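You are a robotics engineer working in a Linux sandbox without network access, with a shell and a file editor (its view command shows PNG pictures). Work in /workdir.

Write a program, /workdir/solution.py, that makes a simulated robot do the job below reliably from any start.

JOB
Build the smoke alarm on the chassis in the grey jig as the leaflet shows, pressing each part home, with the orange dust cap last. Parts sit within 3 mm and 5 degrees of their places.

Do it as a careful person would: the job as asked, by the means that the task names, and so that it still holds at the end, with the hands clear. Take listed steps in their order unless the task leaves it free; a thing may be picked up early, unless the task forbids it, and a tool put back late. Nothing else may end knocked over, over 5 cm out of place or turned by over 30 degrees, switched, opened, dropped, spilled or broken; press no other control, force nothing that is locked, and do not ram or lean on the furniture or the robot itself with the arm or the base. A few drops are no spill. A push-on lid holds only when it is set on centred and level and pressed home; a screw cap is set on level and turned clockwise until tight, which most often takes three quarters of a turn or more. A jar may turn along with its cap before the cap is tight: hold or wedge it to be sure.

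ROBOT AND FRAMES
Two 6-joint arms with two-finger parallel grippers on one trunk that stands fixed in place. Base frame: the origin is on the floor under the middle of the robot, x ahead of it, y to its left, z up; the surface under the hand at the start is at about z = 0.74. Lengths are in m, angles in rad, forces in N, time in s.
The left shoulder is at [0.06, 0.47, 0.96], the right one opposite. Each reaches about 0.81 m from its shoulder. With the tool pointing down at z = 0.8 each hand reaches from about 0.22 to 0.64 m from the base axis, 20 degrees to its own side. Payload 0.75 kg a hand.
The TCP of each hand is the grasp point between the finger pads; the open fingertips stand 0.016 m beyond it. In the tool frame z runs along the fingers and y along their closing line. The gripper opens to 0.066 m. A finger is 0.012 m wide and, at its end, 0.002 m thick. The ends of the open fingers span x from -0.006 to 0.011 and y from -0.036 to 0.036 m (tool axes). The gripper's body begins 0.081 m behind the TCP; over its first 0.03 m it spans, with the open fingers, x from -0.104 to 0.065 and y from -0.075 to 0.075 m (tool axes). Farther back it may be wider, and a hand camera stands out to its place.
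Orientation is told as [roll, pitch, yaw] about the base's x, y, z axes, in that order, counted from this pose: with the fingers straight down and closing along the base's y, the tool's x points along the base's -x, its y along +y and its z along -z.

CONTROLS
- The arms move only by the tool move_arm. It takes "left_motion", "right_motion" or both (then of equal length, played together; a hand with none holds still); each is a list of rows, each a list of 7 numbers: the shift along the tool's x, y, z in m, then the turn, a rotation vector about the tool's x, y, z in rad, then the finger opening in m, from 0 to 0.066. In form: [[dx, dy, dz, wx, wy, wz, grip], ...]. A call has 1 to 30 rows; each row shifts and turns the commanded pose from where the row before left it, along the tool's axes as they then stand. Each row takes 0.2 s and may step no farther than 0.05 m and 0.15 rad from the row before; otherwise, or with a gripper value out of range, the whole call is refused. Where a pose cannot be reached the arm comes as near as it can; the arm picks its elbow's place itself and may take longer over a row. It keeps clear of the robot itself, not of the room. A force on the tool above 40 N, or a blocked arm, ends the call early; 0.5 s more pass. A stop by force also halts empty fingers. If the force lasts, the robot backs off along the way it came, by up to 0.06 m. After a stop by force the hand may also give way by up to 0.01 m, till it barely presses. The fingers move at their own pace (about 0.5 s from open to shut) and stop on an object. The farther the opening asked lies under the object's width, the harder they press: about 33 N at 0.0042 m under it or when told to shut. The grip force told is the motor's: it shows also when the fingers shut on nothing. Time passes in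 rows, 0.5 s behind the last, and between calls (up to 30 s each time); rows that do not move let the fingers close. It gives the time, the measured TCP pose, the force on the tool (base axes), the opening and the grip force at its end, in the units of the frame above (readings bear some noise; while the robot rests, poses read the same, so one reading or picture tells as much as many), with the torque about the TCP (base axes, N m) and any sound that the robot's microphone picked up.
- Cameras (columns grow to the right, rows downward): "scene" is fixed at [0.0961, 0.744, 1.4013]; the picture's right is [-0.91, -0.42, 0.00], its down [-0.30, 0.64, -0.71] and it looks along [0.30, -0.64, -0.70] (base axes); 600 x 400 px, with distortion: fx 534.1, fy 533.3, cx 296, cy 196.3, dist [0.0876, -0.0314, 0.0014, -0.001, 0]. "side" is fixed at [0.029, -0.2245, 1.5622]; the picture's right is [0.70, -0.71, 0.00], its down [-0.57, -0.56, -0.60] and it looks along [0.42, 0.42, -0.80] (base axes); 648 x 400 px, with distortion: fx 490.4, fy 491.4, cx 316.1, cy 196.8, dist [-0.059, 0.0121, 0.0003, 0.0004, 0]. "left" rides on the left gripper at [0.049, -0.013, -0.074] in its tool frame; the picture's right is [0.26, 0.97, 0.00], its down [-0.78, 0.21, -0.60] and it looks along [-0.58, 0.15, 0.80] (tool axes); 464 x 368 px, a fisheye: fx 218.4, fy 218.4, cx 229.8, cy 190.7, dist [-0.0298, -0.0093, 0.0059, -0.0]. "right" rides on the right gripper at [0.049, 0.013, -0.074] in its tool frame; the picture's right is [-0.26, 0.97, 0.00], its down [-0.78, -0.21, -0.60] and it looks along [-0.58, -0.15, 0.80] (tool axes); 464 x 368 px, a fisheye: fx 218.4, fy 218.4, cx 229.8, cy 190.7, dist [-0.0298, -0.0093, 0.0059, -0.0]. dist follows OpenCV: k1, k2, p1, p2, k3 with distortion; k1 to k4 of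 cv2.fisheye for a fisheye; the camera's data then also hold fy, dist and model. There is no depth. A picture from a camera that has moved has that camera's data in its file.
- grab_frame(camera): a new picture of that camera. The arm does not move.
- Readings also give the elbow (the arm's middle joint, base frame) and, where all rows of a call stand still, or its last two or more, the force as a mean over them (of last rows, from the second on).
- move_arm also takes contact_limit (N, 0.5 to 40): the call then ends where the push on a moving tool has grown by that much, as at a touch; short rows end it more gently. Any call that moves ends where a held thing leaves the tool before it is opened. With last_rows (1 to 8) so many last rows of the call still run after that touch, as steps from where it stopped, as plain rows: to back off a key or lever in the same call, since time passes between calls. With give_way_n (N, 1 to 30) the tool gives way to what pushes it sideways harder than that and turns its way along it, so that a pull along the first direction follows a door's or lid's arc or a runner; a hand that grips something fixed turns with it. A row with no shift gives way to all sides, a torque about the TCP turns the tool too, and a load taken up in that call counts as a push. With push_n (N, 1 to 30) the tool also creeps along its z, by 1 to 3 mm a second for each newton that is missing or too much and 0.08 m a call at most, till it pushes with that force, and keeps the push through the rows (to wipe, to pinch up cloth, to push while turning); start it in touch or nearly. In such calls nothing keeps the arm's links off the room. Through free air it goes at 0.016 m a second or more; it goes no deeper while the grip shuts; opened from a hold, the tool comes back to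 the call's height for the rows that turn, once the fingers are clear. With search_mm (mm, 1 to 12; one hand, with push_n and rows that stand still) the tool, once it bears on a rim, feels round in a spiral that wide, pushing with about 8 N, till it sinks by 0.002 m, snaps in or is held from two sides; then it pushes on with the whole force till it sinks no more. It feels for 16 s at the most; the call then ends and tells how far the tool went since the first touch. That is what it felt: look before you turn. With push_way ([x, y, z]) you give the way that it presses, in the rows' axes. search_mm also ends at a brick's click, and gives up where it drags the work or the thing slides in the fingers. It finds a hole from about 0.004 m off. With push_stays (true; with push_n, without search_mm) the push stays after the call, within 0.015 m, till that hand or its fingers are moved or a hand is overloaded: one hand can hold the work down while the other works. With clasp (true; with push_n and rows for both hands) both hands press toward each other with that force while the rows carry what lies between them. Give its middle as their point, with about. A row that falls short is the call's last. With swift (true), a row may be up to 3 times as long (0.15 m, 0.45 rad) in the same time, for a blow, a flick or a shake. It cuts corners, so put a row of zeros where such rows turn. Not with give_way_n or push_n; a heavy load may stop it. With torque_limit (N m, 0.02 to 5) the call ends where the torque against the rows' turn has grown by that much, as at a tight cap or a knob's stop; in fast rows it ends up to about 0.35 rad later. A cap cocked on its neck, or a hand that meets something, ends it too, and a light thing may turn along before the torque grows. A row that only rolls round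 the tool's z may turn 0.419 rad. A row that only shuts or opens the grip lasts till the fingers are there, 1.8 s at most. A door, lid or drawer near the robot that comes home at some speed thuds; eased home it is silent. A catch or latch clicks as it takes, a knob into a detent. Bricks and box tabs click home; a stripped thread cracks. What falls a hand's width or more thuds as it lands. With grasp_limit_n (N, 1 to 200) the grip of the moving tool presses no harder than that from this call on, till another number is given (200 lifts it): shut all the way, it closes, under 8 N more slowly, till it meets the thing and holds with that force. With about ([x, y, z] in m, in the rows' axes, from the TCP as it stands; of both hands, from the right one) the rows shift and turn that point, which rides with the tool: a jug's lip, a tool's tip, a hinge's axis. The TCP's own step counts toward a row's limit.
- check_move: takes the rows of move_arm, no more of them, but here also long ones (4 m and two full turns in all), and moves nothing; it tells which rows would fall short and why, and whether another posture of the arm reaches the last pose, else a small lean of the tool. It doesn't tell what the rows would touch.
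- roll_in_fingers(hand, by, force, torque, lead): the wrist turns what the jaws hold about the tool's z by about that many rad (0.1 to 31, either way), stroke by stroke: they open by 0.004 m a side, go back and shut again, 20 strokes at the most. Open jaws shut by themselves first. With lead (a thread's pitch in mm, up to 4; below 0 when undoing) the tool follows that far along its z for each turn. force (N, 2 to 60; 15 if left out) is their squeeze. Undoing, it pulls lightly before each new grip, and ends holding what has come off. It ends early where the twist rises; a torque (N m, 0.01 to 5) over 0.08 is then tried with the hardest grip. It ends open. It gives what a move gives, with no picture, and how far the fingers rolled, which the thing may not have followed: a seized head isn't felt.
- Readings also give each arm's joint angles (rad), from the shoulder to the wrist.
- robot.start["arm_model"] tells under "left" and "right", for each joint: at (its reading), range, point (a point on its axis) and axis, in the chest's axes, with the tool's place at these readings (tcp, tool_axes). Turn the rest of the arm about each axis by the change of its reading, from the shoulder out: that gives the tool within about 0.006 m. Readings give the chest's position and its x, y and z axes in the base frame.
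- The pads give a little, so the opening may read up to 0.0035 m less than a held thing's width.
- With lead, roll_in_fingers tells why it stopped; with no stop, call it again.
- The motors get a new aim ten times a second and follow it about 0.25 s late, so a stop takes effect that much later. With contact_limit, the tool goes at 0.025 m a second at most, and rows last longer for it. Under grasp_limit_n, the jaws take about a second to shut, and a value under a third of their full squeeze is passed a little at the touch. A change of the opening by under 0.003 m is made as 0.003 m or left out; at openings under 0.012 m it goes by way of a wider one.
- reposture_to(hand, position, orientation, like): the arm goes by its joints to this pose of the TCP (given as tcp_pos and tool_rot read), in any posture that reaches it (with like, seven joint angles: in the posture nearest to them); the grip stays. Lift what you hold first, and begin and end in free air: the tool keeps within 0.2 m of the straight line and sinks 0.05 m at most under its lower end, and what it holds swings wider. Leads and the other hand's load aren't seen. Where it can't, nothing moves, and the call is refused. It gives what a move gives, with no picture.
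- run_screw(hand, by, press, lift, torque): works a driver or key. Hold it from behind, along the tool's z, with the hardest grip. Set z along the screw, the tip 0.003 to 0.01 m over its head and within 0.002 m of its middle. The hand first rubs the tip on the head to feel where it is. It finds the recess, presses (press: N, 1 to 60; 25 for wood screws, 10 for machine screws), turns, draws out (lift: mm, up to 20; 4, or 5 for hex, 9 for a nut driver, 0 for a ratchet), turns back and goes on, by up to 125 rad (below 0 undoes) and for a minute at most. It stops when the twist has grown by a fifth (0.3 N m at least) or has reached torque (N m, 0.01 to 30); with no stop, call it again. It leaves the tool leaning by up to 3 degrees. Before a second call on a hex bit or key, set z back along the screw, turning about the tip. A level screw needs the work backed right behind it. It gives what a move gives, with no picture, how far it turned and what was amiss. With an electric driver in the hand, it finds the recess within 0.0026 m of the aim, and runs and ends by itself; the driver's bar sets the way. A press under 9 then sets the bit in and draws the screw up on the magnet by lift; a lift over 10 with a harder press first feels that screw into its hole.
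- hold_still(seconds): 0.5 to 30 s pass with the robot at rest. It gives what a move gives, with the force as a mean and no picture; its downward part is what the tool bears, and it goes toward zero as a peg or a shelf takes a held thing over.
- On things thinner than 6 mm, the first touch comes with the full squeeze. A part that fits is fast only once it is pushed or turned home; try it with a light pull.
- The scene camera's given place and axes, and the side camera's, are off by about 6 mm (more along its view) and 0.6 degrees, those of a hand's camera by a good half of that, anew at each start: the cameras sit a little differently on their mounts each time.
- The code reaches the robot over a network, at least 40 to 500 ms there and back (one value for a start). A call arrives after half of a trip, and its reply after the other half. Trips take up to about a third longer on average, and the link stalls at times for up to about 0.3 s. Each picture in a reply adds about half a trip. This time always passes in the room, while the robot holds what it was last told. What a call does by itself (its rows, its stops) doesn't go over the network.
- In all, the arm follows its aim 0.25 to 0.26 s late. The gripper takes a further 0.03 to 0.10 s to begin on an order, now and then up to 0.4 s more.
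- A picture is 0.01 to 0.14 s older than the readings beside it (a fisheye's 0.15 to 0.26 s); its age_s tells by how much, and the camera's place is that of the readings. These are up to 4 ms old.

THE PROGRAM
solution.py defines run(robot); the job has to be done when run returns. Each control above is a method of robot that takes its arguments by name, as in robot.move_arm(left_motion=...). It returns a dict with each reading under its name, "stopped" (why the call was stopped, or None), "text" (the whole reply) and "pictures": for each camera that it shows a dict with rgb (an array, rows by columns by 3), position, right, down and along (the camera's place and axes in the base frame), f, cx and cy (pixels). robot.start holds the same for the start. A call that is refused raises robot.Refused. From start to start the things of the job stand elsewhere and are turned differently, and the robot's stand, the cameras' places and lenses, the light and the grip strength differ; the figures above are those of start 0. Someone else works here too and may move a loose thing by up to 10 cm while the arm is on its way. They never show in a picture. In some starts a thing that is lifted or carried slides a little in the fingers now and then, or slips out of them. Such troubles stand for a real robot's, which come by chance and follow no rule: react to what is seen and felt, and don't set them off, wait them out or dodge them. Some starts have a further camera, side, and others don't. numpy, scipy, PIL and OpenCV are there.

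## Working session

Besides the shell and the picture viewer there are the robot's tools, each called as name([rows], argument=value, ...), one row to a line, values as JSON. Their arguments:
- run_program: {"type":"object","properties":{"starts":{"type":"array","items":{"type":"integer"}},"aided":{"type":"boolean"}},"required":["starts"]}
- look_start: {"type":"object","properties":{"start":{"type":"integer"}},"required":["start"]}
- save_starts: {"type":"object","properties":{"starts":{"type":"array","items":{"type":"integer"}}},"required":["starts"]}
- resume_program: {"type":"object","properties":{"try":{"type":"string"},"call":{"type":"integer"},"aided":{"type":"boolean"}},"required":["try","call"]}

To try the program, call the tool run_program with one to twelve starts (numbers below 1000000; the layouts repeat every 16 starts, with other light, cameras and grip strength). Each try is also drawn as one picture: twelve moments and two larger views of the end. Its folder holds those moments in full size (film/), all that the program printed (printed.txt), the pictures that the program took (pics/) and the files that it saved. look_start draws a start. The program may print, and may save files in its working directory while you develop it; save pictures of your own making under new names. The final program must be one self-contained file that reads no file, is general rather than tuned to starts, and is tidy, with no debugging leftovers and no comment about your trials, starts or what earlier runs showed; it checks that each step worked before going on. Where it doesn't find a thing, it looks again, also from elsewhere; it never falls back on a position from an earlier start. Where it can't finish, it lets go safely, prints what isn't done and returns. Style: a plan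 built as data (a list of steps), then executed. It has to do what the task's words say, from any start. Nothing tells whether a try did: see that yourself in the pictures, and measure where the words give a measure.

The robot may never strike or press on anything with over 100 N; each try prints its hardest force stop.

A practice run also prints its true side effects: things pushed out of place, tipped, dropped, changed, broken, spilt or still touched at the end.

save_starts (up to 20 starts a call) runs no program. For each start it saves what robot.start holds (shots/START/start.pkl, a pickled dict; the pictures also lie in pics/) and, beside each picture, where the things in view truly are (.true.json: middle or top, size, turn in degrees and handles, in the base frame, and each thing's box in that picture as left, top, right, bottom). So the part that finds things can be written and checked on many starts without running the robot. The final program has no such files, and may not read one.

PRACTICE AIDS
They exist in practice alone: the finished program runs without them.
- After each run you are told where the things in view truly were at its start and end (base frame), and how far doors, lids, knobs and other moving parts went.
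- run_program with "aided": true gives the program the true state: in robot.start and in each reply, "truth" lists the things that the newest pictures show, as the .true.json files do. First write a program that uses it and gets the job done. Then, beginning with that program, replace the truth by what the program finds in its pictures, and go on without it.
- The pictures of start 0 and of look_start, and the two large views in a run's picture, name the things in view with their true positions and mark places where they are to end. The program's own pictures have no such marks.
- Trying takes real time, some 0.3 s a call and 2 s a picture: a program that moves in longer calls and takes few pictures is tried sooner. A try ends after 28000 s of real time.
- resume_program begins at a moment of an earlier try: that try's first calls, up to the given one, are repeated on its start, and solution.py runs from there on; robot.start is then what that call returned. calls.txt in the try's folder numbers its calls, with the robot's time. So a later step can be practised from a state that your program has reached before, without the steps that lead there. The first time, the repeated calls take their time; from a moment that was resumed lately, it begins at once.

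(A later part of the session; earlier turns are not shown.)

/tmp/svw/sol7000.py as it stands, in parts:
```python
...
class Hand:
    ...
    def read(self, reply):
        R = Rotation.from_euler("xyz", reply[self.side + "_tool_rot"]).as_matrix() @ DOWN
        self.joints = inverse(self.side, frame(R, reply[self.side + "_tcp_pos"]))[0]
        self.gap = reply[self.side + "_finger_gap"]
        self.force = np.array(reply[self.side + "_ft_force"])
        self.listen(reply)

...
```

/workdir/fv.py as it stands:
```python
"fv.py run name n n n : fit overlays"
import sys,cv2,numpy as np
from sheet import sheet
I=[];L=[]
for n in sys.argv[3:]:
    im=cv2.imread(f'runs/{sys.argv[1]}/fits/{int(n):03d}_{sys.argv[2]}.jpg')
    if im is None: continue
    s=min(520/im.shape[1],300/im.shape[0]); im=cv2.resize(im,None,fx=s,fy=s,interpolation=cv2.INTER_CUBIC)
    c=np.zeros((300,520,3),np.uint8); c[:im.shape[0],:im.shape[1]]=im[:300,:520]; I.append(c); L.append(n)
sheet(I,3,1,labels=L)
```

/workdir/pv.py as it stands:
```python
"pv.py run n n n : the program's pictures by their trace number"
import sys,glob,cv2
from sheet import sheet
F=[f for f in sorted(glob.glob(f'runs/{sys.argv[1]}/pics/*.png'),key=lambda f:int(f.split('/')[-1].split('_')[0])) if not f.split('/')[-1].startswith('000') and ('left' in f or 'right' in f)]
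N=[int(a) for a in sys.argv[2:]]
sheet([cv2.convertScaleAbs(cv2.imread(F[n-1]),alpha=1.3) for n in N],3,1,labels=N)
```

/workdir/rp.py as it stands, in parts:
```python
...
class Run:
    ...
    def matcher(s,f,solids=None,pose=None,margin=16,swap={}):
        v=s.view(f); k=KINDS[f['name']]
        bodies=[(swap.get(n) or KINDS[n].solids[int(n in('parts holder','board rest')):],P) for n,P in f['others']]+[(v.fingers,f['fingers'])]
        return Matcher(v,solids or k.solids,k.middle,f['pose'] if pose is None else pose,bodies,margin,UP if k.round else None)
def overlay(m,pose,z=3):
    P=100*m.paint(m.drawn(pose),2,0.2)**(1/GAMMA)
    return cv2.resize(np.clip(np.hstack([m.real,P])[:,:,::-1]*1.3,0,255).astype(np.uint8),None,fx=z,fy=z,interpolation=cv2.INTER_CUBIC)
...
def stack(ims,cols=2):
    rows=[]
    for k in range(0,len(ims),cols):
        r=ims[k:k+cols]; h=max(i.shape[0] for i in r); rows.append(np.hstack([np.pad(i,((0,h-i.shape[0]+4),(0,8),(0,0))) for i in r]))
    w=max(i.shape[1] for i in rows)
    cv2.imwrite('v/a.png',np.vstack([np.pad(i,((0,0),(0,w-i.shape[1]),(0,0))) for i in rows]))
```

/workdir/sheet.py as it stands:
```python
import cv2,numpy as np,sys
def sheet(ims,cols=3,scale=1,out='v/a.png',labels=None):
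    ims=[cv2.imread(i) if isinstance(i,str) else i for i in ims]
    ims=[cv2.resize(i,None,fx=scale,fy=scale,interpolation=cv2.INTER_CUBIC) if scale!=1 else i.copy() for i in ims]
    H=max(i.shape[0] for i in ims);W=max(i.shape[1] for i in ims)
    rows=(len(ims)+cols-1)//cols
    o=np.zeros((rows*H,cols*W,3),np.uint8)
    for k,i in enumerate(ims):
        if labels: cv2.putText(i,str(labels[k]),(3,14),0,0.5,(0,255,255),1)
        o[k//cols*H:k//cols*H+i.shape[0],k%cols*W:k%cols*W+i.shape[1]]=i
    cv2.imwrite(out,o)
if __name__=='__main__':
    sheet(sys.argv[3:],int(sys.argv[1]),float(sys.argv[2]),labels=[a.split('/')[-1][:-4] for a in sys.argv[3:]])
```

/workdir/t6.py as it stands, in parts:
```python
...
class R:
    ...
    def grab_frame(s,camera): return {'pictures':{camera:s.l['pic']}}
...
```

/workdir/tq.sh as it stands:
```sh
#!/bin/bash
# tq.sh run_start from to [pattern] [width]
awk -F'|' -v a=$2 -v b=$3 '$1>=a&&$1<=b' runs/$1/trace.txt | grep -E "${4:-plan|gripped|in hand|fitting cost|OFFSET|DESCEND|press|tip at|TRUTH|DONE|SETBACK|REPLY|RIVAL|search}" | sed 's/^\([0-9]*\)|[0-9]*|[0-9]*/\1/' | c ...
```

```bash
cd /workdir && cat > t46.py <<'E'
from rp import *
ims=[]
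for run,ns in (('022_start24',(200,201,202)),('022_start21',(184,185,186,187,188)),('021_start17',(110,113)),('021_start19',(73,76))):
    R=Run(run)
    for f in R.fits:
        if f['n'] in ns and f['name']=='horn':
            im=overlay(R.matcher(f,margin=10),f['pose'],1); ims.append(cv2.resize(im,None,fx=390/im.shape[1],fy=390/im.shape[1],interpolation=cv2.INTER_CUBIC))
stack(ims[:12],4)
E
python t46.py
```

```text
(no output)
```

View /workdir/v/a.png

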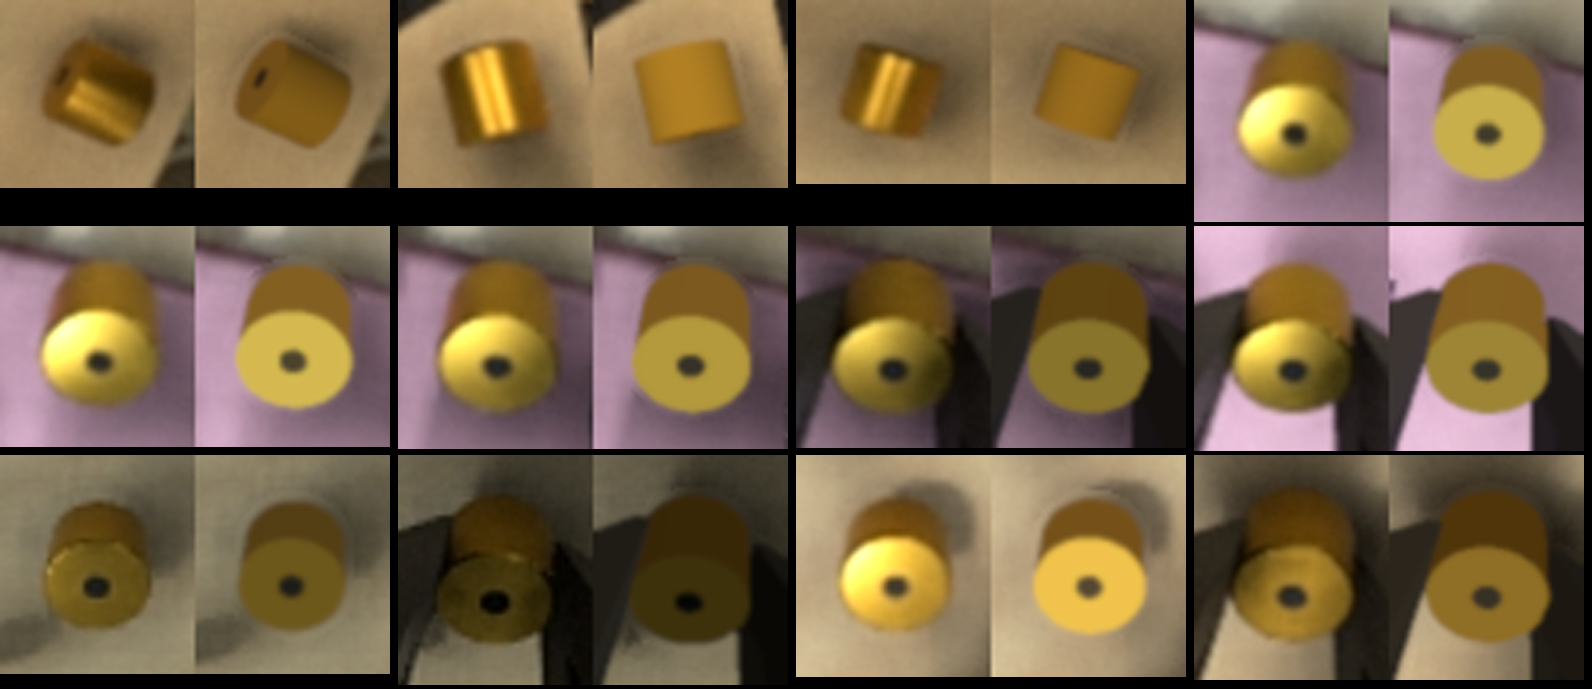

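```bash
cd /workdir && ls runs/022_start24/pics/*.png | sed 's/.*\///' | sort -n | grep -v '^000' | sed -n '105,110p'; grep -n '' runs/022_start24/calls.txt | sed -n '1,3p'; cat > solution.py <<'E'
import numpy as np
from scipy.spatial.transform import Rotation
def run(robot):
    def show(tag):
        r=robot.grab_frame(camera='right')
        print(tag,[(t['name'][:12],np.round(np.array(t['centre'])*1e3).tolist(),t['yaw'],t['tilt']) for t in r['truth'] if t['name'] in('yellow light sensor','alarm chassis','small circuit board')])
    show('before')
    r=robot.hold_still(seconds=0.5)
    R=Rotation.from_euler('xyz',r['right_tool_rot']).as_matrix()@np.diag([-1.,1,-1]); print(r['right_tcp_pos'],r['right_ft_force'],r['time_s'])
    r=robot.move_arm(right_motion=[[0,0,0,0,0,0,0]]*3,push_n=18,search_mm=4,push_way=[float(v) for v in R.T@[0,0,-1]])
    print(r['right_tcp_pos'],r['right_ft_force'],r['time_s'],r['stopped'],[l for l in r['text'].split('\n') if not l.startswith(('time_s','left_','right_','chest','truth'))])
    show('after')
E
```

```text
411_right.png
415_right.png
418_right.png
421_right.png
423_right.png
428_right.png
1:1 4.2 s move_arm
2:2 4.5 s grab_frame
3:3 6.9 s move_arm
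```

resume_program(try="022_start24", call=423, aided=true)

```text
start 24: the program ran to its end; ended at 705 s after 4 calls; force stops 0; side effects: ab sensor is still touched; picture: runs/023_start24/film.png
truly, at the start (base frame, m): insect screen middle [0.632, -0.163, 0.749], turned 74.0 degrees; test plunger middle [0.397, -0.093, 0.756], turned -58.0 degrees; red light pipe middle [0.422, -0.23, 0.761], turned 84.0 degrees; small circuit board middle [0.307, -0.042, 0.747], turned -97.0 degrees; blue light emitter middle [0.387, -0.035, 0.744], turned 148.0 degrees; yellow light sensor middle [0.299, -0.206, 0.744], turned 99.0 degrees; lithium cell middle [0.38, -0.313, 0.748], turned 89.0 degrees; brass horn middle [0.326, -0.136, 0.748], turned 85.0 degrees; smoke chamber middle [0.414, 0.022, 0.753], turned 180.0 degrees; alarm cover middle [0.577, 0.119, 0.764], turned 178.0 degrees; orange dust cap middle [0.395, 0.096, 0.75], turned -74.0 degrees; pink parts holder middle [0.455, -0.202, 0.747], turned -96.0 degrees; pink board rest middle [0.325, 0.07, 0.747], turned -90.0 degrees; alarm chassis middle [0.52, -0.06, 0.758], turned -90.0 degrees; red tape gun middle [0.474, 0.312, 0.769], turned 5.0 degrees; main circuit board middle [0.465, -0.615, 0.769], turned -90.0 degrees
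truly, at the end (base frame, m): insect screen middle [0.632, -0.163, 0.749], turned 74.0 degrees; test plunger middle [0.397, -0.093, 0.756], turned -58.0 degrees; red light pipe middle [0.422, -0.23, 0.761], turned 84.0 degrees; small circuit board middle [0.52, -0.059, 0.767], turned -89.0 degrees; blue light emitter middle [0.387, -0.035, 0.744], turned 148.0 degrees; yellow light sensor middle [0.269, 0.066, 0.744], turned 156.0 degrees; lithium cell middle [0.38, -0.313, 0.748], turned 89.0 degrees; brass horn middle [0.261, -0.062, 0.748], turned 75.0 degrees; smoke chamber middle [0.414, 0.022, 0.753], turned 180.0 degrees; alarm cover middle [0.577, 0.119, 0.764], turned 178.0 degrees; orange dust cap middle [0.395, 0.096, 0.75], turned -74.0 degrees; pink board rest middle [0.325, 0.07, 0.747], turned -90.0 degrees; brown shipping carton right bottom flap middle [0.338, 0.54, 0.745], turned to -0.0 degrees (shut 90.0, open 0.0); alarm chassis middle [0.52, -0.06, 0.758], turned -90.0 degrees; red tape gun middle [0.474, 0.312, 0.769], turned 5.0 degrees; brown shipping carton back bottom flap middle [0.334, 0.575, 0.752], turned to 0.0 degrees (shut 90.0, open 0.0)
truly, parts that move: brown shipping carton right bottom flap turns from 90 (shut) to 0 (open) degrees: -0 at the start, -0 to -0 on the way, -0 at the end; brown shipping carton back bottom flap turns from 90 (shut) to 0 (open) degrees: 0 at the start, 0 to 0 on the way, 0 at the end; brown shipping carton right wall turns from 90 (shut) to 0 (open) degrees: 2 at the start, 2 to 2 on the way, 2 at the end; brown shipping carton back wall turns from 90 (shut) to 0 (open) degrees: 178 at the start, 178 to 178 on the way, 178 at the end; brown shipping carton back top flap turns from 90 (shut) to 0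 (open) degrees: 0 at the start, 0 to 0 on the way, 0 at the end
before [('small circui', [520.0, -59.0, 767.0], -89.0, 0), ('yellow light', [268.0, 67.0, 744.0], 157.0, 87), ('alarm chassi', [520.0, -60.0, 758.0], -90.0, 0)]
[0.2687, 0.0644, 0.7603] [-1.9, -3.8, 1.8] 687.2
[0.2696, 0.0634, 0.7597] [-1.5, -6.2, 10.7] 704.7 None ["right hand out of reach, approached as far as the arm can: row 3 (row 3: the arm would meet the robot's body; short by 0.0 m and 0.0 rad)", "right joints allow a turn about the tool's z of: [2.269, 0.0]", 'the right tool went since the first touch: [0.0008, -0.0015, -0.0003]']
after [('small circui', [520.0, -59.0, 767.0], -89.0, 0), ('yellow light', [269.0, 66.0, 744.0], 156.0, 87), ('alarm chassi', [520.0, -60.0, 758.0], -90.0, 0)]
```

```bash
cd /workdir && grep -E '^(107|108|109|110)\|' runs/022_start24/trace.txt | grep -E 'press|OFFSET|creep' | cut -c1-120; awk '$2>612 && $2<640' runs/022_start24/calls.txt | tr '\n' ';'
```

```text
107|611|97 OFFSET [0.85 0.44 1.41] 2.06 False
107|611|97     creep 27 [0.9 0.4 5.4] -0.14 lag [-6.7 3.4 -6.5] [2.1 2.1 7.5]
107|613|97     creep 28 [1.6 0.1 5.3] -0.18 lag [-7.8 3.6 -7.4] [1.8 0.8 10.4]
108|614|98 OFFSET [0.85 0.49 1.44] 2.26 False
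108|614|98     creep 29 [0.8 0.5 5.4] 0 lag [-7.6 3.2 -7.7] [-5.7 -6.4 8.7]
108|616|98     creep 30 [1.3 0.3 5.6] 0.12 lag [-8.5 3.3 -8.9] [-3.5 -4.9 8.4]
109|616|98 OFFSET [0.79 0.52 1.43] 2.51 False
109|620|98 press 12 [3.1 1.7 15.9]
109|624|98 press 22 [7.7 4.3 24.7]
110|626|98 OFFSET [1.03 0.07 1.26] 5.74 False
376 613.2 s move_arm;377 614.4 s move_arm;378 614.7 s grab_frame;379 616.4 s move_arm;380 616.7 s grab_frame;381 620.0 s move_arm;382 621.5 s move_arm;383 624.3 s move_arm;384 625.7 s move_arm;385 626.0 s grab_frame;386 628.0 s move_arm;387 629.4 s move_arm;388 631.2 s move_arm;389 636.9 s move_arm;390 637.2 s grab_frame;
```

```bash
cd /workdir && python - <<'E'
s=open('solution.py').read()
s=s.replace("    r=robot.move_arm(right_motion=[[0,0,0,0,0,0,0]]*3,push_n","    r=robot.move_arm(right_motion=[[*map(float,R.T@[0.002,-0.001,0.002]),0,0,0,0]]*3); print(r['right_tcp_pos'],r['right_ft_force'],r['time_s']); show('relaxed')\n    r=robot.move_arm(right_motion=[[0,0,0,0,0,0,0]]*3,push_n")
open('solution.py','w').write(s)
E
```

```text
(no output)
```

resume_program(try="022_start24", call=380, aided=true)

```text
start 24: the program ran to its end; ended at 630 s after 6 calls; force stops 0; side effects: ab board is still touched; ab sensor is still touched; picture: runs/024_start24/film.png
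truly, at the start (base frame, m): insect screen middle [0.632, -0.163, 0.749], turned 74.0 degrees; test plunger middle [0.397, -0.093, 0.756], turned -58.0 degrees; red light pipe middle [0.422, -0.23, 0.761], turned 84.0 degrees; small circuit board middle [0.307, -0.042, 0.747], turned -97.0 degrees; blue light emitter middle [0.387, -0.035, 0.744], turned 148.0 degrees; yellow light sensor middle [0.299, -0.206, 0.744], turned 99.0 degrees; lithium cell middle [0.38, -0.313, 0.748], turned 89.0 degrees; brass horn middle [0.326, -0.136, 0.748], turned 85.0 degrees; smoke chamber middle [0.414, 0.022, 0.753], turned 180.0 degrees; alarm cover middle [0.577, 0.119, 0.764], turned 178.0 degrees; orange dust cap middle [0.395, 0.096, 0.75], turned -74.0 degrees; pink parts holder middle [0.455, -0.202, 0.747], turned -96.0 degrees; pink board rest middle [0.325, 0.07, 0.747], turned -90.0 degrees; alarm chassis middle [0.52, -0.06, 0.758], turned -90.0 degrees; red tape gun middle [0.474, 0.312, 0.769], turned 5.0 degrees; main circuit board middle [0.465, -0.615, 0.769], turned -90.0 degrees
truly, at the end (base frame, m): insect screen middle [0.632, -0.163, 0.749], turned 74.0 degrees; test plunger middle [0.397, -0.093, 0.756], turned -58.0 degrees; red light pipe middle [0.422, -0.23, 0.761], turned 84.0 degrees; small circuit board middle [0.52, -0.059, 0.767], turned -89.0 degrees; blue light emitter middle [0.387, -0.035, 0.744], turned 148.0 degrees; yellow light sensor middle [0.514, -0.06, 0.77], turned 89.0 degrees; lithium cell middle [0.38, -0.313, 0.748], turned 89.0 degrees; brass horn middle [0.261, -0.062, 0.748], turned 75.0 degrees; smoke chamber middle [0.414, 0.022, 0.753], turned 180.0 degrees; alarm cover middle [0.577, 0.119, 0.764], turned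 178.0 degrees; orange dust cap middle [0.395, 0.096, 0.75], turned -74.0 degrees; alarm chassis middle [0.521, -0.059, 0.758], turned -90.0 degrees; pink parts holder middle [0.455, -0.202, 0.747], turned -96.0 degrees; pink board rest middle [0.325, 0.07, 0.747], turned -90.0 degrees; alarm leaflet middle [0.779, -0.06, 0.873], turned -93.0 degrees; brown shipping carton right bottom flap middle [0.338, 0.54, 0.745], turned to -0.0 degrees (shut 90.0, open 0.0)
truly, parts that move: brown shipping carton right bottom flap turns from 90 (shut) to 0 (open) degrees: -0 at the start, -0 to -0 on the way, -0 at the end; brown shipping carton back bottom flap turns from 90 (shut) to 0 (open) degrees: 0 at the start, 0 to 0 on the way, 0 at the end; brown shipping carton right wall turns from 90 (shut) to 0 (open) degrees: 2 at the start, 2 to 2 on the way, 2 at the end; brown shipping carton back wall turns from 90 (shut) to 0 (open) degrees: 178 at the start, 178 to 178 on the way, 178 at the end; brown shipping carton back top flap turns from 90 (shut) to 0 (open) degrees: 0 at the start, 0 to 0 on the way, 0 at the end
before [('small circui', [520.0, -59.0, 767.0], -89.0, 0), ('yellow light', [511.0, -59.0, 774.0], 91.0, 3), ('alarm chassi', [520.0, -60.0, 758.0], -90.0, 0)]
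[0.5115, -0.062, 0.787] [-3.6, -3.6, 8.1] 618.7
[0.5114, -0.0621, 0.787] [-5.4, -4.8, 5.7] 620.1
relaxed [('small circui', [519.0, -59.0, 767.0], -89.0, 0), ('yellow light', [511.0, -60.0, 774.0], 91.0, 4), ('alarm chassi', [519.0, -60.0, 758.0], -90.0, 0)]
[0.5153, -0.0619, 0.7835] [-1.7, -0.6, 3.0] 629.7 stopped in row 3 (right hand): it sank and bears again, or is held from two sides; the commanded pose is now the measured one ["right joints allow a turn about the tool's z of: [2.094, -3.84]", 'the right tool went since the first touch: [0.0039, 0.0004, -0.0038]', 'heard: snap', 'stopped in row 3 (right hand): it sank and bears again, or is held from two sides; the commanded pose is now the measured one']
after [('small circui', [520.0, -59.0, 767.0], -89.0, 0), ('yellow light', [514.0, -60.0, 770.0], 89.0, 4), ('alarm chassi', [521.0, -59.0, 758.0], -90.0, 0)]
```

```bash
cd /workdir && ./tq.sh 022_start24 284 410 'plan|gripped|in hand|fitting cost|DESCEND|press|tip at|TRUTH|DONE|SETBACK|REPLY|RIVAL|search|SLID|DEPTH' 140 | uniq | head -70;  ./tq.sh 022_start24 340 400 'truth|OFFSET' 110 | awk 'NR%6<2'
```

```text
284 TRUTH smoke chamber [414 22 13] 180 0 est-truth [-0.9 0.4 -0.1] z axis [-0 -0 1]
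284 plan smoke chamber right cost 1.06 0.25 via False
287 gripped 33.2 hand in part [1.32 1.01 13.55] [-0.99 -0.47 0.03] lean 14.69
289 in hand [-0.26 -0 -2.95] [-0.24 -0 -0.97] 33.2
289 fitting cost 1.09 lean 13.9
290 SLID? 0.66 0.97
291 SLID? 0.83 0.96
291 DESCEND [0 0 0]
308 press 12 [-1 0.7 12]
308 REPLY heard: snap
308 press 22 [-3.9 -0.5 21]
309 SLID? 2.68 0.89
309 DEPTH [-0.03 -0.85 -0.17] True
309 DONE smoke chamber True
309 TRUTH smoke chamber [520 -60 35] 180 0 est-truth [-0.1 -0.2 0.6] z axis [0 -0.01 1]
311 TRUTH insect screen [632 -163 9] 74 0 est-truth [0.6 -0.3 0.5] z axis [0 -0 1]
311 plan insect screen right cost 3.59 0.88 via False
314 gripped 36.1 hand in part [1.28 0.24 10.06] [-0.45 0.24 0.63] lean 22.86
316 in hand [-0.41 0 -2.81] [-0.4 -0.01 -0.92] 36.1
316 fitting cost 2.82 lean 23.45
317 SLID? 0.18 0.87
318 SLID? 0.21 0.86
318 DESCEND [0 0 0]
334 press 8 [-2.2 -0.8 12.4]
335 SLID? 2.14 0.7
335 DEPTH [0.38 0.18 1.24] False
337 TRUTH insect screen [521 -59 34] 106 0 est-truth [-0.7 -1.1 2.7] z axis [0 -0.02 1]
337 DONE insect screen False
337 TRUTH insect screen [521 -59 34] 106 0 est-truth [-1.1 -1.2 0.3] z axis [0 -0.01 1]
339 TRUTH light pipe [422 -230 21] 84 0 est-truth [2.4 -2.4 0.5] z axis [-0 0 1]
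339 plan light pipe right cost 0.19 0.06 via False
342 gripped 4.4 hand in part [0.31 -0.25 18.49] [-0.02 0.41 0.04] lean 7.55
344 in hand [-1.13 0 -2.82] [-0.12 0 -0.99] 4.4
344 fitting cost 0.11 lean 6.96
345 SLID? 3.68 0.25
346 in hand [-1.39 -0.02 -2.22] [-0.11 0 -0.99] 4.4
348 SLID? 7.4 0.38
349 SETBACK the light pipe has turned in the fingers 
350 SLID? 1.43 0.87
352 TRUTH light pipe [331 -17 15] 113 0 est-truth [-0.3 -0.9 0.5] z axis [-0 -0 1]
352 plan light pipe right cost 0.18 0.06 via False
355 gripped 4.4 hand in part [1.18 0.25 18.33] [-0.74 -0.51 0.19] lean 7.72
357 in hand [0.23 -0.04 -2.61] [-0.13 0 -0.99] 4.4
357 fitting cost 0.12 lean 7.15
358 SLID? 5 0.34
359 in hand [0.03 -0.16 -1.96] [-0.12 0 -0.99] 4.8
361 SLID? 5.12 0.39
362 SETBACK the light pipe has turned in the fingers 
363 SLID? 1.05 0.87
365 TRUTH light pipe [329 -19 15] 89 0 est-truth [-0.2 -0.9 0.5] z axis [0 -0 1]
365 plan light pipe right cost 0.18 0.06 via False
368 gripped 4.8 hand in part [0.74 -0.16 16.44] [-0.56 0.05 2.08] lean 7.85
370 in hand [-0.33 -0.12 -4.18] [-0.13 0 -0.99] 4.8
370 fitting cost 0.12 lean 7.23
371 SLID? 2.53 0.3
372 in hand [-0.15 -0.21 -1.91] [-0.12 0 -0.99] 4.8
374 SLID? 3.36 0.19
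375 in hand [6.36 0.07 4.43] [0.09 0.01 -1] 4.8
375 DESCEND [0 0 0]
392 press 8 [-0.5 0.5 6.8]
393 SLID? 7.49 0.85
394 in hand [6.58 0.05 5.35] [0.15 0.01 -0.99] 4.8
394 DEPTH [0.74 0.62 -8.39] False
396 TRUTH light pipe [486 -80 32] 66 0 est-truth [-0.6 1 -1.1] z axis [0 -0 1]
396 DONE light pipe False
396 TRUTH light pipe [486 -80 32] 66 0 est-truth [0.2 0.7 0.6] z axis [0.01 -0 1]
398 TRUTH test plunger [397 -93 16] -58 0 est-truth [0.1 -0.4 -0.1] z axis [-0 0 1]
398 plan test plunger right cost 0.74 0.25 via False
401 gripped 7.8 hand in part [0.37 0.51 19.12] [0.09 -0.06 0.47] lean 15.17
403 in hand [-0.63 -0.17 -3.02] [-0.25 0 -0.97] 7.8
344   truth light pipe [420 -231 50] 84 1 est-truth [0.7 -1.7 0.9] z axis [-0 0 1]
347   truth light pipe [484 -83 65] 90 2 est-truth [0.1 0.5 -0.3] z axis [0.01 0 1]
348 OFFSET [1.02 0.68 24.93] 0.32 False
358   truth light pipe [484 -82 68] 90 1 est-truth [0.9 0.9 -1.2] z axis [0.02 -0.01 1]
359   truth light pipe [388 -32 55] 66 0 est-truth [1.2 0.2 -0.4] z axis [-0.01 -0.01 1]
365 TRUTH light pipe [329 -19 15] 89 0 est-truth [-0.2 -0.9 0.5] z axis [0 -0 1]
370   truth light pipe [328 -19 47] 89 1 est-truth [0.4 -1 -0.6] z axis [-0.01 -0 1]
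373   truth light pipe [484 -85 66] 65 2 est-truth [1.5 0.6 -1.9] z axis [0.02 0 1]
374 OFFSET [-0.06 0.42 23.57] 0.03 False
377 OFFSET [-0.02 1.19 16.16] 12.73 False
377   truth light pipe [486 -78 57] 66 1 est-truth [-2.7 -2 -8.6] z axis [-0.18 -0.13 0.98]
380 OFFSET [-0.6 -0.15 15.2] 12.46 False
380   truth light pipe [485 -79 56] 65 1 est-truth [-2.3 -2.2 -8.5] z axis [-0.18 -0.12 0.98]
383 OFFSET [-1.11 0.25 11.75] 12.56 False
383   truth light pipe [485 -79 53] 66 1 est-truth [-2.8 -1.8 -9] z axis [-0.18 -0.12 0.98]
386 OFFSET [0.51 -0.69 10.68] 12.81 False
386   truth light pipe [486 -80 52] 65 1 est-truth [-2.3 -1.7 -9.1] z axis [-0.19 -0.11 0.98]
389 OFFSET [-0.11 0.56 7.63] 12.82 False
389   truth light pipe [486 -79 48] 65 1 est-truth [-2.9 -1.5 -8.1] z axis [-0.18 -0.12 0.98]
392 OFFSET [-0.45 -0.31 -4.62] 12.47 False
392   truth light pipe [485 -80 36] 66 1 est-truth [-3.2 -1.3 -8.3] z axis [-0.18 -0.11 0.98]
396 TRUTH light pipe [486 -80 32] 66 0 est-truth [0.2 0.7 0.6] z axis [0.01 -0 1]
398 TRUTH test plunger [397 -93 16] -58 0 est-truth [0.1 -0.4 -0.1] z axis [-0 0 1]
```

```bash
cd /workdir && python fv.py 022_start24 pipe 344 345 346 348 349 358 371 374 375
```

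```text
(no output)
```

View /workdir/v/a.png

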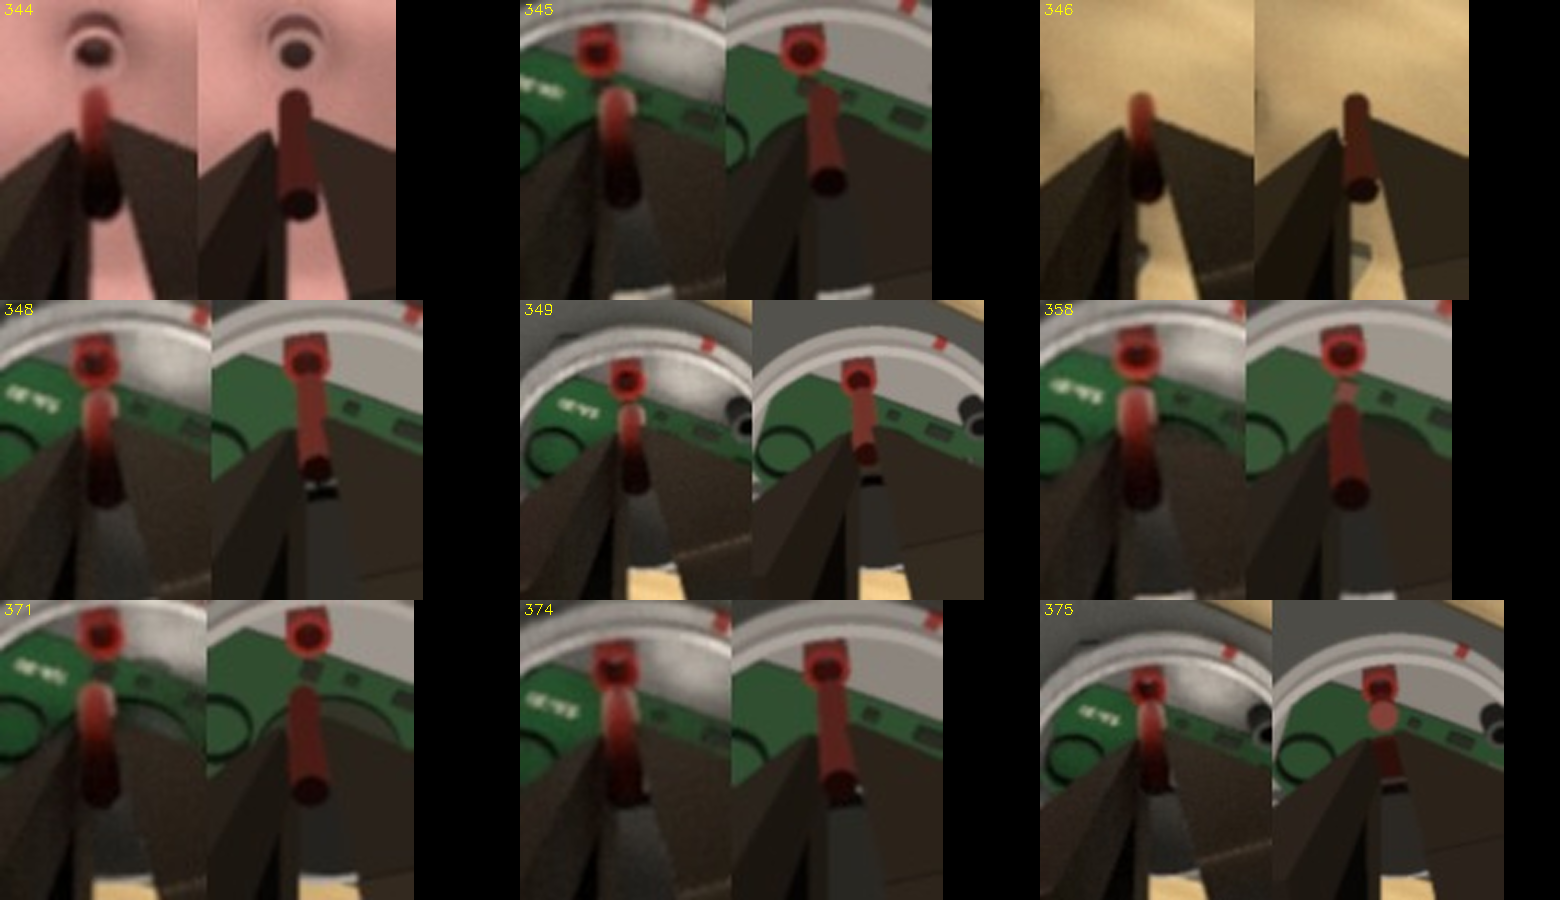

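```bash
cd /workdir && ./tq.sh 022_start29 25 100 'plan|gripped|in hand|DESCEND|press|tip at|TRUTH|DONE|SETBACK|REPLY|DEPTH|OFFSET|truth' 110 | awk '!/OFFSET|truth/ || ($1>35 && $1<43) || ($1>50&&$1<60) || ($1>87)' | cut -c1-100 | head -90
```

```text
27 plan cover left cost 0.42 0.05 via False
30 gripped 44.3 hand in part [1.77 -0.47 35.6] [1.23 -1.36 0.89] lean 1.07
32 in hand [-1.83 0.08 -2.86] [0.01 0.01 -1] 44.3
34 DESCEND [0 0 0]
36 OFFSET [-0.05 -1.02 36.92] 0.68 False
36   truth cover [519 139 79] -89 1 est-truth [0.7 0.2 -0.2] z axis [-0 0.01 1]
37 OFFSET [0.98 -1.49 35.81] 0.98 False
37   truth cover [519 138 78] -89 1 est-truth [1.6 0.8 -0.3] z axis [-0.01 0.01 1]
38 OFFSET [-1.37 0.38 35.27] 0.74 False
38   truth cover [517 140 78] -89 1 est-truth [1.5 0.5 -0.8] z axis [0 0.01 1]
39 in hand [-1.61 -0.11 -2.92] [0.01 0.01 -1] 45.7
39   truth cover [413 137 43] -90 1 est-truth [0.5 0.7 -1.6] z axis [0.01 0.01 1]
40 OFFSET [-1.73 0.88 54.19] 0.46 False
40   truth cover [517 140 97] -89 2 est-truth [1.1 0.5 -0.9] z axis [-0 -0.01 1]
41 OFFSET [0.2 -0.15 42.97] 0.68 False
41   truth cover [519 140 85] -89 1 est-truth [1.2 -0.3 -0.1] z axis [0.01 -0 1]
41 DESCEND [0 0 0]
42 OFFSET [0.88 -0.26 40.03] 0.64 False
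42   truth cover [519 139 82] -89 1 est-truth [1.8 0.7 -0] z axis [0 0 1]
51 OFFSET [-0.02 -0.12 5.09] 0.94 False
51   truth cover [519 140 47] -89 1 est-truth [1 -0.1 0] z axis [0.01 0 1]
52 OFFSET [0.3 -0.36 4.54] 0.83 False
52   truth cover [520 140 47] -89 1 est-truth [0.2 -0.4 -0.5] z axis [0 0 1]
53 OFFSET [0.74 -0.48 3.94] 0.8 False
53   truth cover [520 139 46] -89 1 est-truth [0.6 0.5 -0.1] z axis [0 0 1]
54 OFFSET [0.16 0.08 1.1] 0.82 False
54   truth cover [520 140 43] -89 1 est-truth [0 0.1 0] z axis [0 0 1]
55 OFFSET [0.62 -0.08 0.8] 0.8 False
55   truth cover [520 140 43] -89 0 est-truth [0.4 -0 -0.3] z axis [0 0.01 1]
56 OFFSET [1.36 -0.54 0.56] 0.81 False
56   truth cover [521 139 43] -89 0 est-truth [0.1 0.5 -0.5] z axis [-0 0.01 1]
57 OFFSET [1.55 -0.53 0.49] 0.74 False
57   truth cover [521 139 43] -90 0 est-truth [0.3 0.6 -0.6] z axis [-0 0.01 1]
57 press 8 [-0.8 0.5 9.5]
58 OFFSET [0.43 0.05 1.42] 0.73 False
58   truth cover [520 140 43] -90 0 est-truth [0.3 0.1 0.4] z axis [0 0 1]
58 DEPTH [0.43 0.05 1.42] False
62 tip at [1.4 -0.02 -1.35] lean 0.35
62 press 13 [-2.7 2.2 17]
62 tip at [0.36 0.58 -0.85] False
62 press 20 [-0.3 -1.4 21.7]
62 REPLY heard: snap
62 tip at [-0.08 0.72 -1.78] True
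62 DONE cover True
64 plan dust cap left cost 0.38 0.25 via False
67 gripped 50.8 hand in part [0 -0.48 7.29] [-0.09 0.16 1.23] lean 7.74
69 in hand [-1.39 0.19 -1.93] [-0.04 0.02 -1] 50.4
71 SETBACK the dust cap has turned in the fingers 
73 in hand [-0.28 0.5 -1.94] [-0.04 0.05 -1] 50.4
75 plan dust cap left cost 0.2 0.07 via False
78 gripped 50.8 hand in part [0.65 -0.58 6.68] [-0.37 -0.69 1.84] lean 8.16
80 in hand [-1.4 0.5 -2.5] [-0.06 0.05 -1] 50.4
82 DESCEND [0 0 0]
88 OFFSET [0.38 0.43 16.65] 0.62 False
88   truth dust cap [520 140 74] 163 5 est-truth [1.3 -0.5 -0.1] z axis [-0 -0.01 1]
89 OFFSET [1.78 -0.4 16.16] 0.26 False
89   truth dust cap [522 139 74] 163 5 est-truth [0.6 -0.3 -0.7] z axis [-0.01 -0 1]
90 OFFSET [-0.19 0.07 12.33] 0.5 False
90   truth dust cap [520 140 70] 163 5 est-truth [0.7 -0.9 -0.6] z axis [-0 -0 1]
91 OFFSET [0.52 -0.31 11.07] 0.32 False
91   truth dust cap [520 139 69] 163 5 est-truth [1.4 -0.2 -0.9] z axis [-0 -0 1]
92 OFFSET [1.01 -0.54 6.3] 0.28 False
92   truth dust cap [521 139 64] 163 5 est-truth [0.9 -0.5 -0.7] z axis [-0.01 0 1]
93 OFFSET [1.19 -0.56 2.44] 0.3 False
93   truth dust cap [521 139 60] 163 5 est-truth [1.1 -0.5 -0.6] z axis [-0.01 0 1]
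94 OFFSET [1.54 -0.75 1.17] 0.29 False
94   truth dust cap [521 139 59] 163 3 est-truth [2.5 -0.7 -0.9] z axis [-0.01 0 1]
95 OFFSET [1.79 -0.96 0.51] 0.36 False
95   truth dust cap [522 139 59] 162 3 est-truth [1.8 -0.9 -1.6] z axis [-0.01 0.01 1]
95 REPLY heard: snap
95 press 8 [-0.8 1.2 11]
96 OFFSET [0.86 -0.21 -0.97] 0.71 True
96   truth dust cap [520 139 58] 162 0 est-truth [1.9 -0.2 -2.1] z axis [-0 0.01 1]
96 DEPTH [0.86 -0.21 -0.97] True
96 DONE dust cap True
96 TRUTH dust cap [520 140 58] 162 0 est-truth [1 -1.1 -1.1] z axis [-0.01 -0 1]
```

```bash
cd /workdir && ./tq.sh 022_start20 95 155 'plan|gripped|in hand|DESCEND|press|tip at|TRUTH|DONE|SETBACK|REPLY|DEPTH|OFFSET|truth' 110 | awk '!/OFFSET|truth/ || ($1>117&&$1<126) || ($1>146)' | cut -c1-100 | head -70
```

```text
97 plan cover left cost 6.32 1.72 via False
100 gripped 44.6 hand in part [1.13 2.8 36.22] [0.92 -1.84 0.8] lean 37.49
102 in hand [0.42 0.17 -2.68] [0.61 -0 -0.79] 44.5
104 DESCEND [0 0 0]
118 OFFSET [0.1 1 0.66] 0.51 False
118   truth cover [521 -59 44] -90 1 est-truth [-0.6 1.1 -1.3] z axis [0.01 0 1]
119 OFFSET [1.31 -0.54 0.38] 0.55 False
119   truth cover [522 -60 43] -90 1 est-truth [0.5 -0.3 -0.6] z axis [0.01 0.01 1]
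120 OFFSET [1.29 -1.22 0.12] 0.31 False
120   truth cover [521 -60 43] -90 1 est-truth [1.4 -1 -0.9] z axis [0.01 0.01 1]
121 OFFSET [1.46 -2.01 0.36] 0.57 False
121   truth cover [521 -61 43] -90 1 est-truth [1.6 -1.7 -0.6] z axis [0.01 0.01 1]
122 OFFSET [1.37 -1.92 0.14] 0.48 False
122   truth cover [521 -61 43] -90 1 est-truth [1.5 -1.6 -0.9] z axis [0.01 0.01 1]
122 press 8 [-3.8 2.6 11.2]
123 OFFSET [0.24 0.04 -0.26] 0.87 False
123   truth cover [521 -60 43] -90 0 est-truth [0.3 -0.2 -1.3] z axis [0 -0.01 1]
123 DEPTH [0.24 0.04 -0.26] False
125 TRUTH cover [521 -60 43] -90 0 est-truth [0.9 -0.3 0.4] z axis [0.01 -0.01 1]
127 tip at [0.91 1.45 3.14] lean 10.93
127 press 13 [-0.8 -0.2 14.9]
127 tip at [0.2 -0.25 1.3] False
127 REPLY heard: snap
127 press 20 [-2.5 -1.3 18.8]
127 tip at [0.07 0.56 -1.69] True
127 DONE cover True
129 plan dust cap right cost 1.84 0.64 via False
132 gripped 50.1 hand in part [-0.32 0.05 7.3] [0.8 0.79 1.38] lean 21.83
134 in hand [-3.18 -0.45 -1.59] [-0.33 -0.02 -0.95] 49.9
137 in hand [-3.77 -0.1 -0.57] [-0.29 0.04 -0.96] 49.8
137 DESCEND [0 0 0]
147 OFFSET [0.25 0.61 8.62] 4.3 False
147   truth dust cap [518 -61 67] 65 3 est-truth [1.1 0.7 -1.1] z axis [-0.06 0.02 1]
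148 OFFSET [0.93 0.68 3.22] 4.37 False
148   truth dust cap [519 -61 62] 65 3 est-truth [0.8 0.8 -1.5] z axis [-0.06 0.02 1]
149 OFFSET [2.05 1.43 0.62] 4.52 False
149   truth dust cap [520 -60 59] 65 2 est-truth [1.9 1.5 -1.2] z axis [-0.06 0.02 1]
150 OFFSET [2.3 1.69 0.16] 4.63 False
150   truth dust cap [521 -60 59] 64 2 est-truth [1.1 1.8 -1.6] z axis [-0.07 0.02 1]
150 REPLY heard: snap
150 press 8 [-1.2 0.4 7.7]
151 OFFSET [0.89 0.68 -0.67] 4.2 True
151   truth dust cap [519 -60 58] 64 0 est-truth [0.8 -0.2 -1.5] z axis [-0.06 0.02 1]
151 DEPTH [0.89 0.68 -0.67] True
151 DONE dust cap True
151 TRUTH dust cap [520 -60 58] 64 0 est-truth [0.6 -0.1 -0.8] z axis [0.01 -0.01 1]
```

```bash
cd /workdir && ./tq.sh 022_start24 403 445 'plan|gripped|in hand|fitting cost|DESCEND|press|tip at|TRUTH|DONE|SETBACK|REPLY|RIVAL|search|SLID|DEPTH|OFFSET|truth|fit.*plunger' 120 | awk '!/OFFSET|truth t/ || ($1>420 && $1<443)' | head -60;  ./tq.sh 022_start29 34 38 'creep' 100
```

```text
403   fit 403 test plunger held px 3.33 e 0.96 c 0.96 d [0.9 0.1 -0.9] [3 -2.8 -0]
403 in hand [-0.63 -0.17 -3.02] [-0.25 0 -0.97] 7.8
403 fitting cost 0.46 lean 14.45
404   fit 404 test plunger held px 4.48 e 0.95 c 0.98 d [0.6 0.2 0.3] [5.5 -7.3 -0.2]
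404 SLID? 2.71 0.95
405   fit 405 test plunger held px 6.03 e 0.95 c 0.98 d [0.6 0.4 -0.9] [2.4 -2.5 -0]
405 in hand [-0.69 -0.24 -2.65] [-0.24 0 -0.97] 7.8
407   fit 407 test plunger held px 4.89 e 0.94 c 0.97 d [0.4 0.1 0.9] [5.5 -8.3 -0.4]
407 SLID? 3.15 0.94
408   fit 408 test plunger held px 5.85 e 0.95 c 0.97 d [0.5 0.1 0.8] [5.8 -8.5 -0.4]
408 in hand [-0.85 -0.32 -3.89] [-0.2 0 -0.98] 7.8
408 DESCEND [0 0 0]
421 OFFSET [0.84 1.03 9.49] 2.32 False
421   truth test plunger [485 -40 42] -58 2 est-truth [0.8 0.4 0.7] z axis [-0.03 -0.03 1]
422 OFFSET [0.55 0.56 7.83] 2.24 False
422   truth test plunger [485 -41 40] -58 2 est-truth [0.5 -0 1] z axis [-0.03 -0.02 1]
423 OFFSET [0.48 0.56 6.93] 2.21 False
423   truth test plunger [485 -41 39] -58 2 est-truth [0.5 0.9 1.1] z axis [-0.03 -0.03 1]
424 OFFSET [0.69 0.66 3.57] 2.14 False
424   truth test plunger [485 -41 36] -59 1 est-truth [0.7 1 0.8] z axis [-0.02 -0.03 1]
425 OFFSET [0.75 0.6 0.35] 2.12 False
425   truth test plunger [485 -41 33] -59 1 est-truth [0.8 0.9 0.5] z axis [-0.02 -0.03 1]
426 OFFSET [1.59 1.2 -0.01] 2.34 False
426   truth test plunger [486 -40 33] -59 1 est-truth [1.6 0.5 0.2] z axis [-0.03 -0.03 1]
427 OFFSET [1.58 1.24 0.01] 2.35 False
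427   truth test plunger [486 -40 33] -59 1 est-truth [1.6 0.5 0.2] z axis [-0.03 -0.03 1]
427 press 8 [2.8 2.1 10.7]
428 OFFSET [1.99 1.5 0.31] 2.39 False
428   truth test plunger [487 -39 33] -58 1 est-truth [0.9 -0.2 0.5] z axis [-0.03 -0.03 1]
428   fit 428 test plunger held px 4.99 e 0.76 c 0.96 d [1 1.4 1.9] [2.6 -3 -0]
428 SLID? 5.48 0.76
429   fit 429 test plunger held px 5.5 e 0.73 c 0.93 d [-0.2 0.3 2.4] [4.2 1.7 0.1]
429 in hand [-1.36 -0.24 -5.94] [-0.19 -0 -0.98] 7.8
429   truth test plunger [487 -39 33] -58 1 est-truth [1 -0.1 2.8] z axis [-0.03 -0.04 1]
429 DEPTH [2.1 1.74 2.6] False
430   fit 430 test plunger  px 5.59 e 0.89 c 0.7 d [-3.6 -2.4 0.8] [-4.9 -0.6 -0.3]
431   fit 431 test plunger  px 8.11 e 0.42 c 0.01 d [-1.4 -1.9 5.2] [23.1 -6.1 3.3]
432   fit 432 test plunger  px 7.33 e 0.91 c 0.79 d [0.5 0.2 -0.8] [3.8 12.1 -0.1]
433   fit 433 test plunger  px 10.12 e 0.92 c 0.82 d [-1.3 5.5 5.1] [-18.6 -5.9 3.6]
433 TRUTH test plunger [485 -41 33] -58 0 est-truth [0 4.5 5.2] z axis [0 -0 1]
433 plan test plunger right cost 0.75 0.25 via False
434   fit 434 test plunger  px 5.32 e 0.85 c 0.57 d [-0.5 -1.2 2.9] [-0.2 -0.3 0.5]
435   fit 435 test plunger  px 4.55 e 0.8 c 0.77 d [-4.9 -5.2 4.7] [-1.9 -0.4 7.5]
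436   fit 436 test plunger  px 4.61 e 0.55 c 0.88 d [-1.9 -1.2 3] [-0.4 0.1 0.6]
436 gripped 7.8 hand in part [0.71 -0.85 18.22] [-0.24 1.31 1.37] lean 14.53
437   fit 437 test plunger held px 2.4 e 0.57 c 0.92 d [-1.2 -1.2 -0.1] [-1.1 4.4 -0.1]
438   fit 438 test plunger held px 3.36 e 0.71 c 0.97 d [-1.4 -0.4 0.1] [-4.6 4.7 0.1]
438 in hand [0.65 0.21 -2.54] [-0.27 -0 -0.96] 7.8
438   truth test plunger [482 -41 60] -58 3 est-truth [-6.9 -1.7 7.7] z axis [0.03 0.01 1]
438 fitting cost 0.54 lean 15.52
439 OFFSET [-0.01 0 37.62] 0.23 False
439   truth test plunger [489 -39 64] -58 4 est-truth [2.4 3.7 6.8] z axis [0 -0 1]
439   fit 439 test plunger held px 4.53 e 0.7 c 0.98 d [-2.4 -1.1 2.4] [-5.2 -2.2 0]
439 SLID? 2.52 0.7
440   fit 440 test plunger held px 6.08 e 0.75 c 0.98 d [-6.2 -3.9 6.8] [-4.6 -4.3 0.3]
440 in hand [3.13 0.86 -5.71] [-0.27 0.01 -0.96] 7.8
440   truth test plunger [386 -47 44] -58 4 est-truth [-102.6 -5.4 9.7] z axis [-0 0.01 1]
441 OFFSET [-5.59 -2.87 30.63] 0.95 False
441   truth test plunger [487 -39 54] -59 2 est-truth [-3.9 0.9 9.8] z axis [0.02 0 1]
442 OFFSET [2.92 1.53 26.74] 0.66 False
34     creep 0 [1.2 -1 49.3] 0.35 lag [0 0 0] [10.2 -7.3 -1.2]
35     creep 1 [-0.2 0 44.2] 0.46 lag [0.8 -0.5 1.9] [12.9 -8 -1.6]
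35     creep 2 [0.6 -1.1 43.4] -0.02 lag [0.5 0.5 -0.3] [11.1 -8.8 -0.6]
36     creep 3 [-0.1 -1 40.9] -0.06 lag [0.7 0.8 -1] [10.8 -6.8 -2]
36     creep 4 [0.2 -0.7 41.1] -0.07 lag [0.6 0.9 -4.2] [3.7 -2.6 0.3]
37     creep 5 [1 -1.5 39.8] -0.08 lag [0.2 1.9 -5.9] [7.3 -4.8 -0.4]
37     creep 6 [-1.2 0.3 39.3] -0.09 lag [1.5 1 -8.4] [-6.9 6 -1.2]
```

```bash
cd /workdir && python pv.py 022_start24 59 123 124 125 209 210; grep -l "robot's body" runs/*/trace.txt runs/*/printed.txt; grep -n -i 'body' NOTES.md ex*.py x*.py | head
```

```text
runs/010_start8/trace.txt
runs/016_start27/trace.txt
runs/021_start19/trace.txt
runs/022_start24/trace.txt
runs/023_start24/printed.txt
ex3.py:8:    body=np.array([[x,y,z,1] for x in(-.104,.065) for y in(-.075,.075) for z in (-.081,-.111)]+[[0,y,.016,1] for y in(-.036,.036)]).T
ex3.py:20:                    B=P@body
x4.py:15:                pts=np.vstack([BODY_CLOUD,finger_cloud(OPEN)])@np.swapaxes(Rr,1,2)+P[:,None,:3,3]
```

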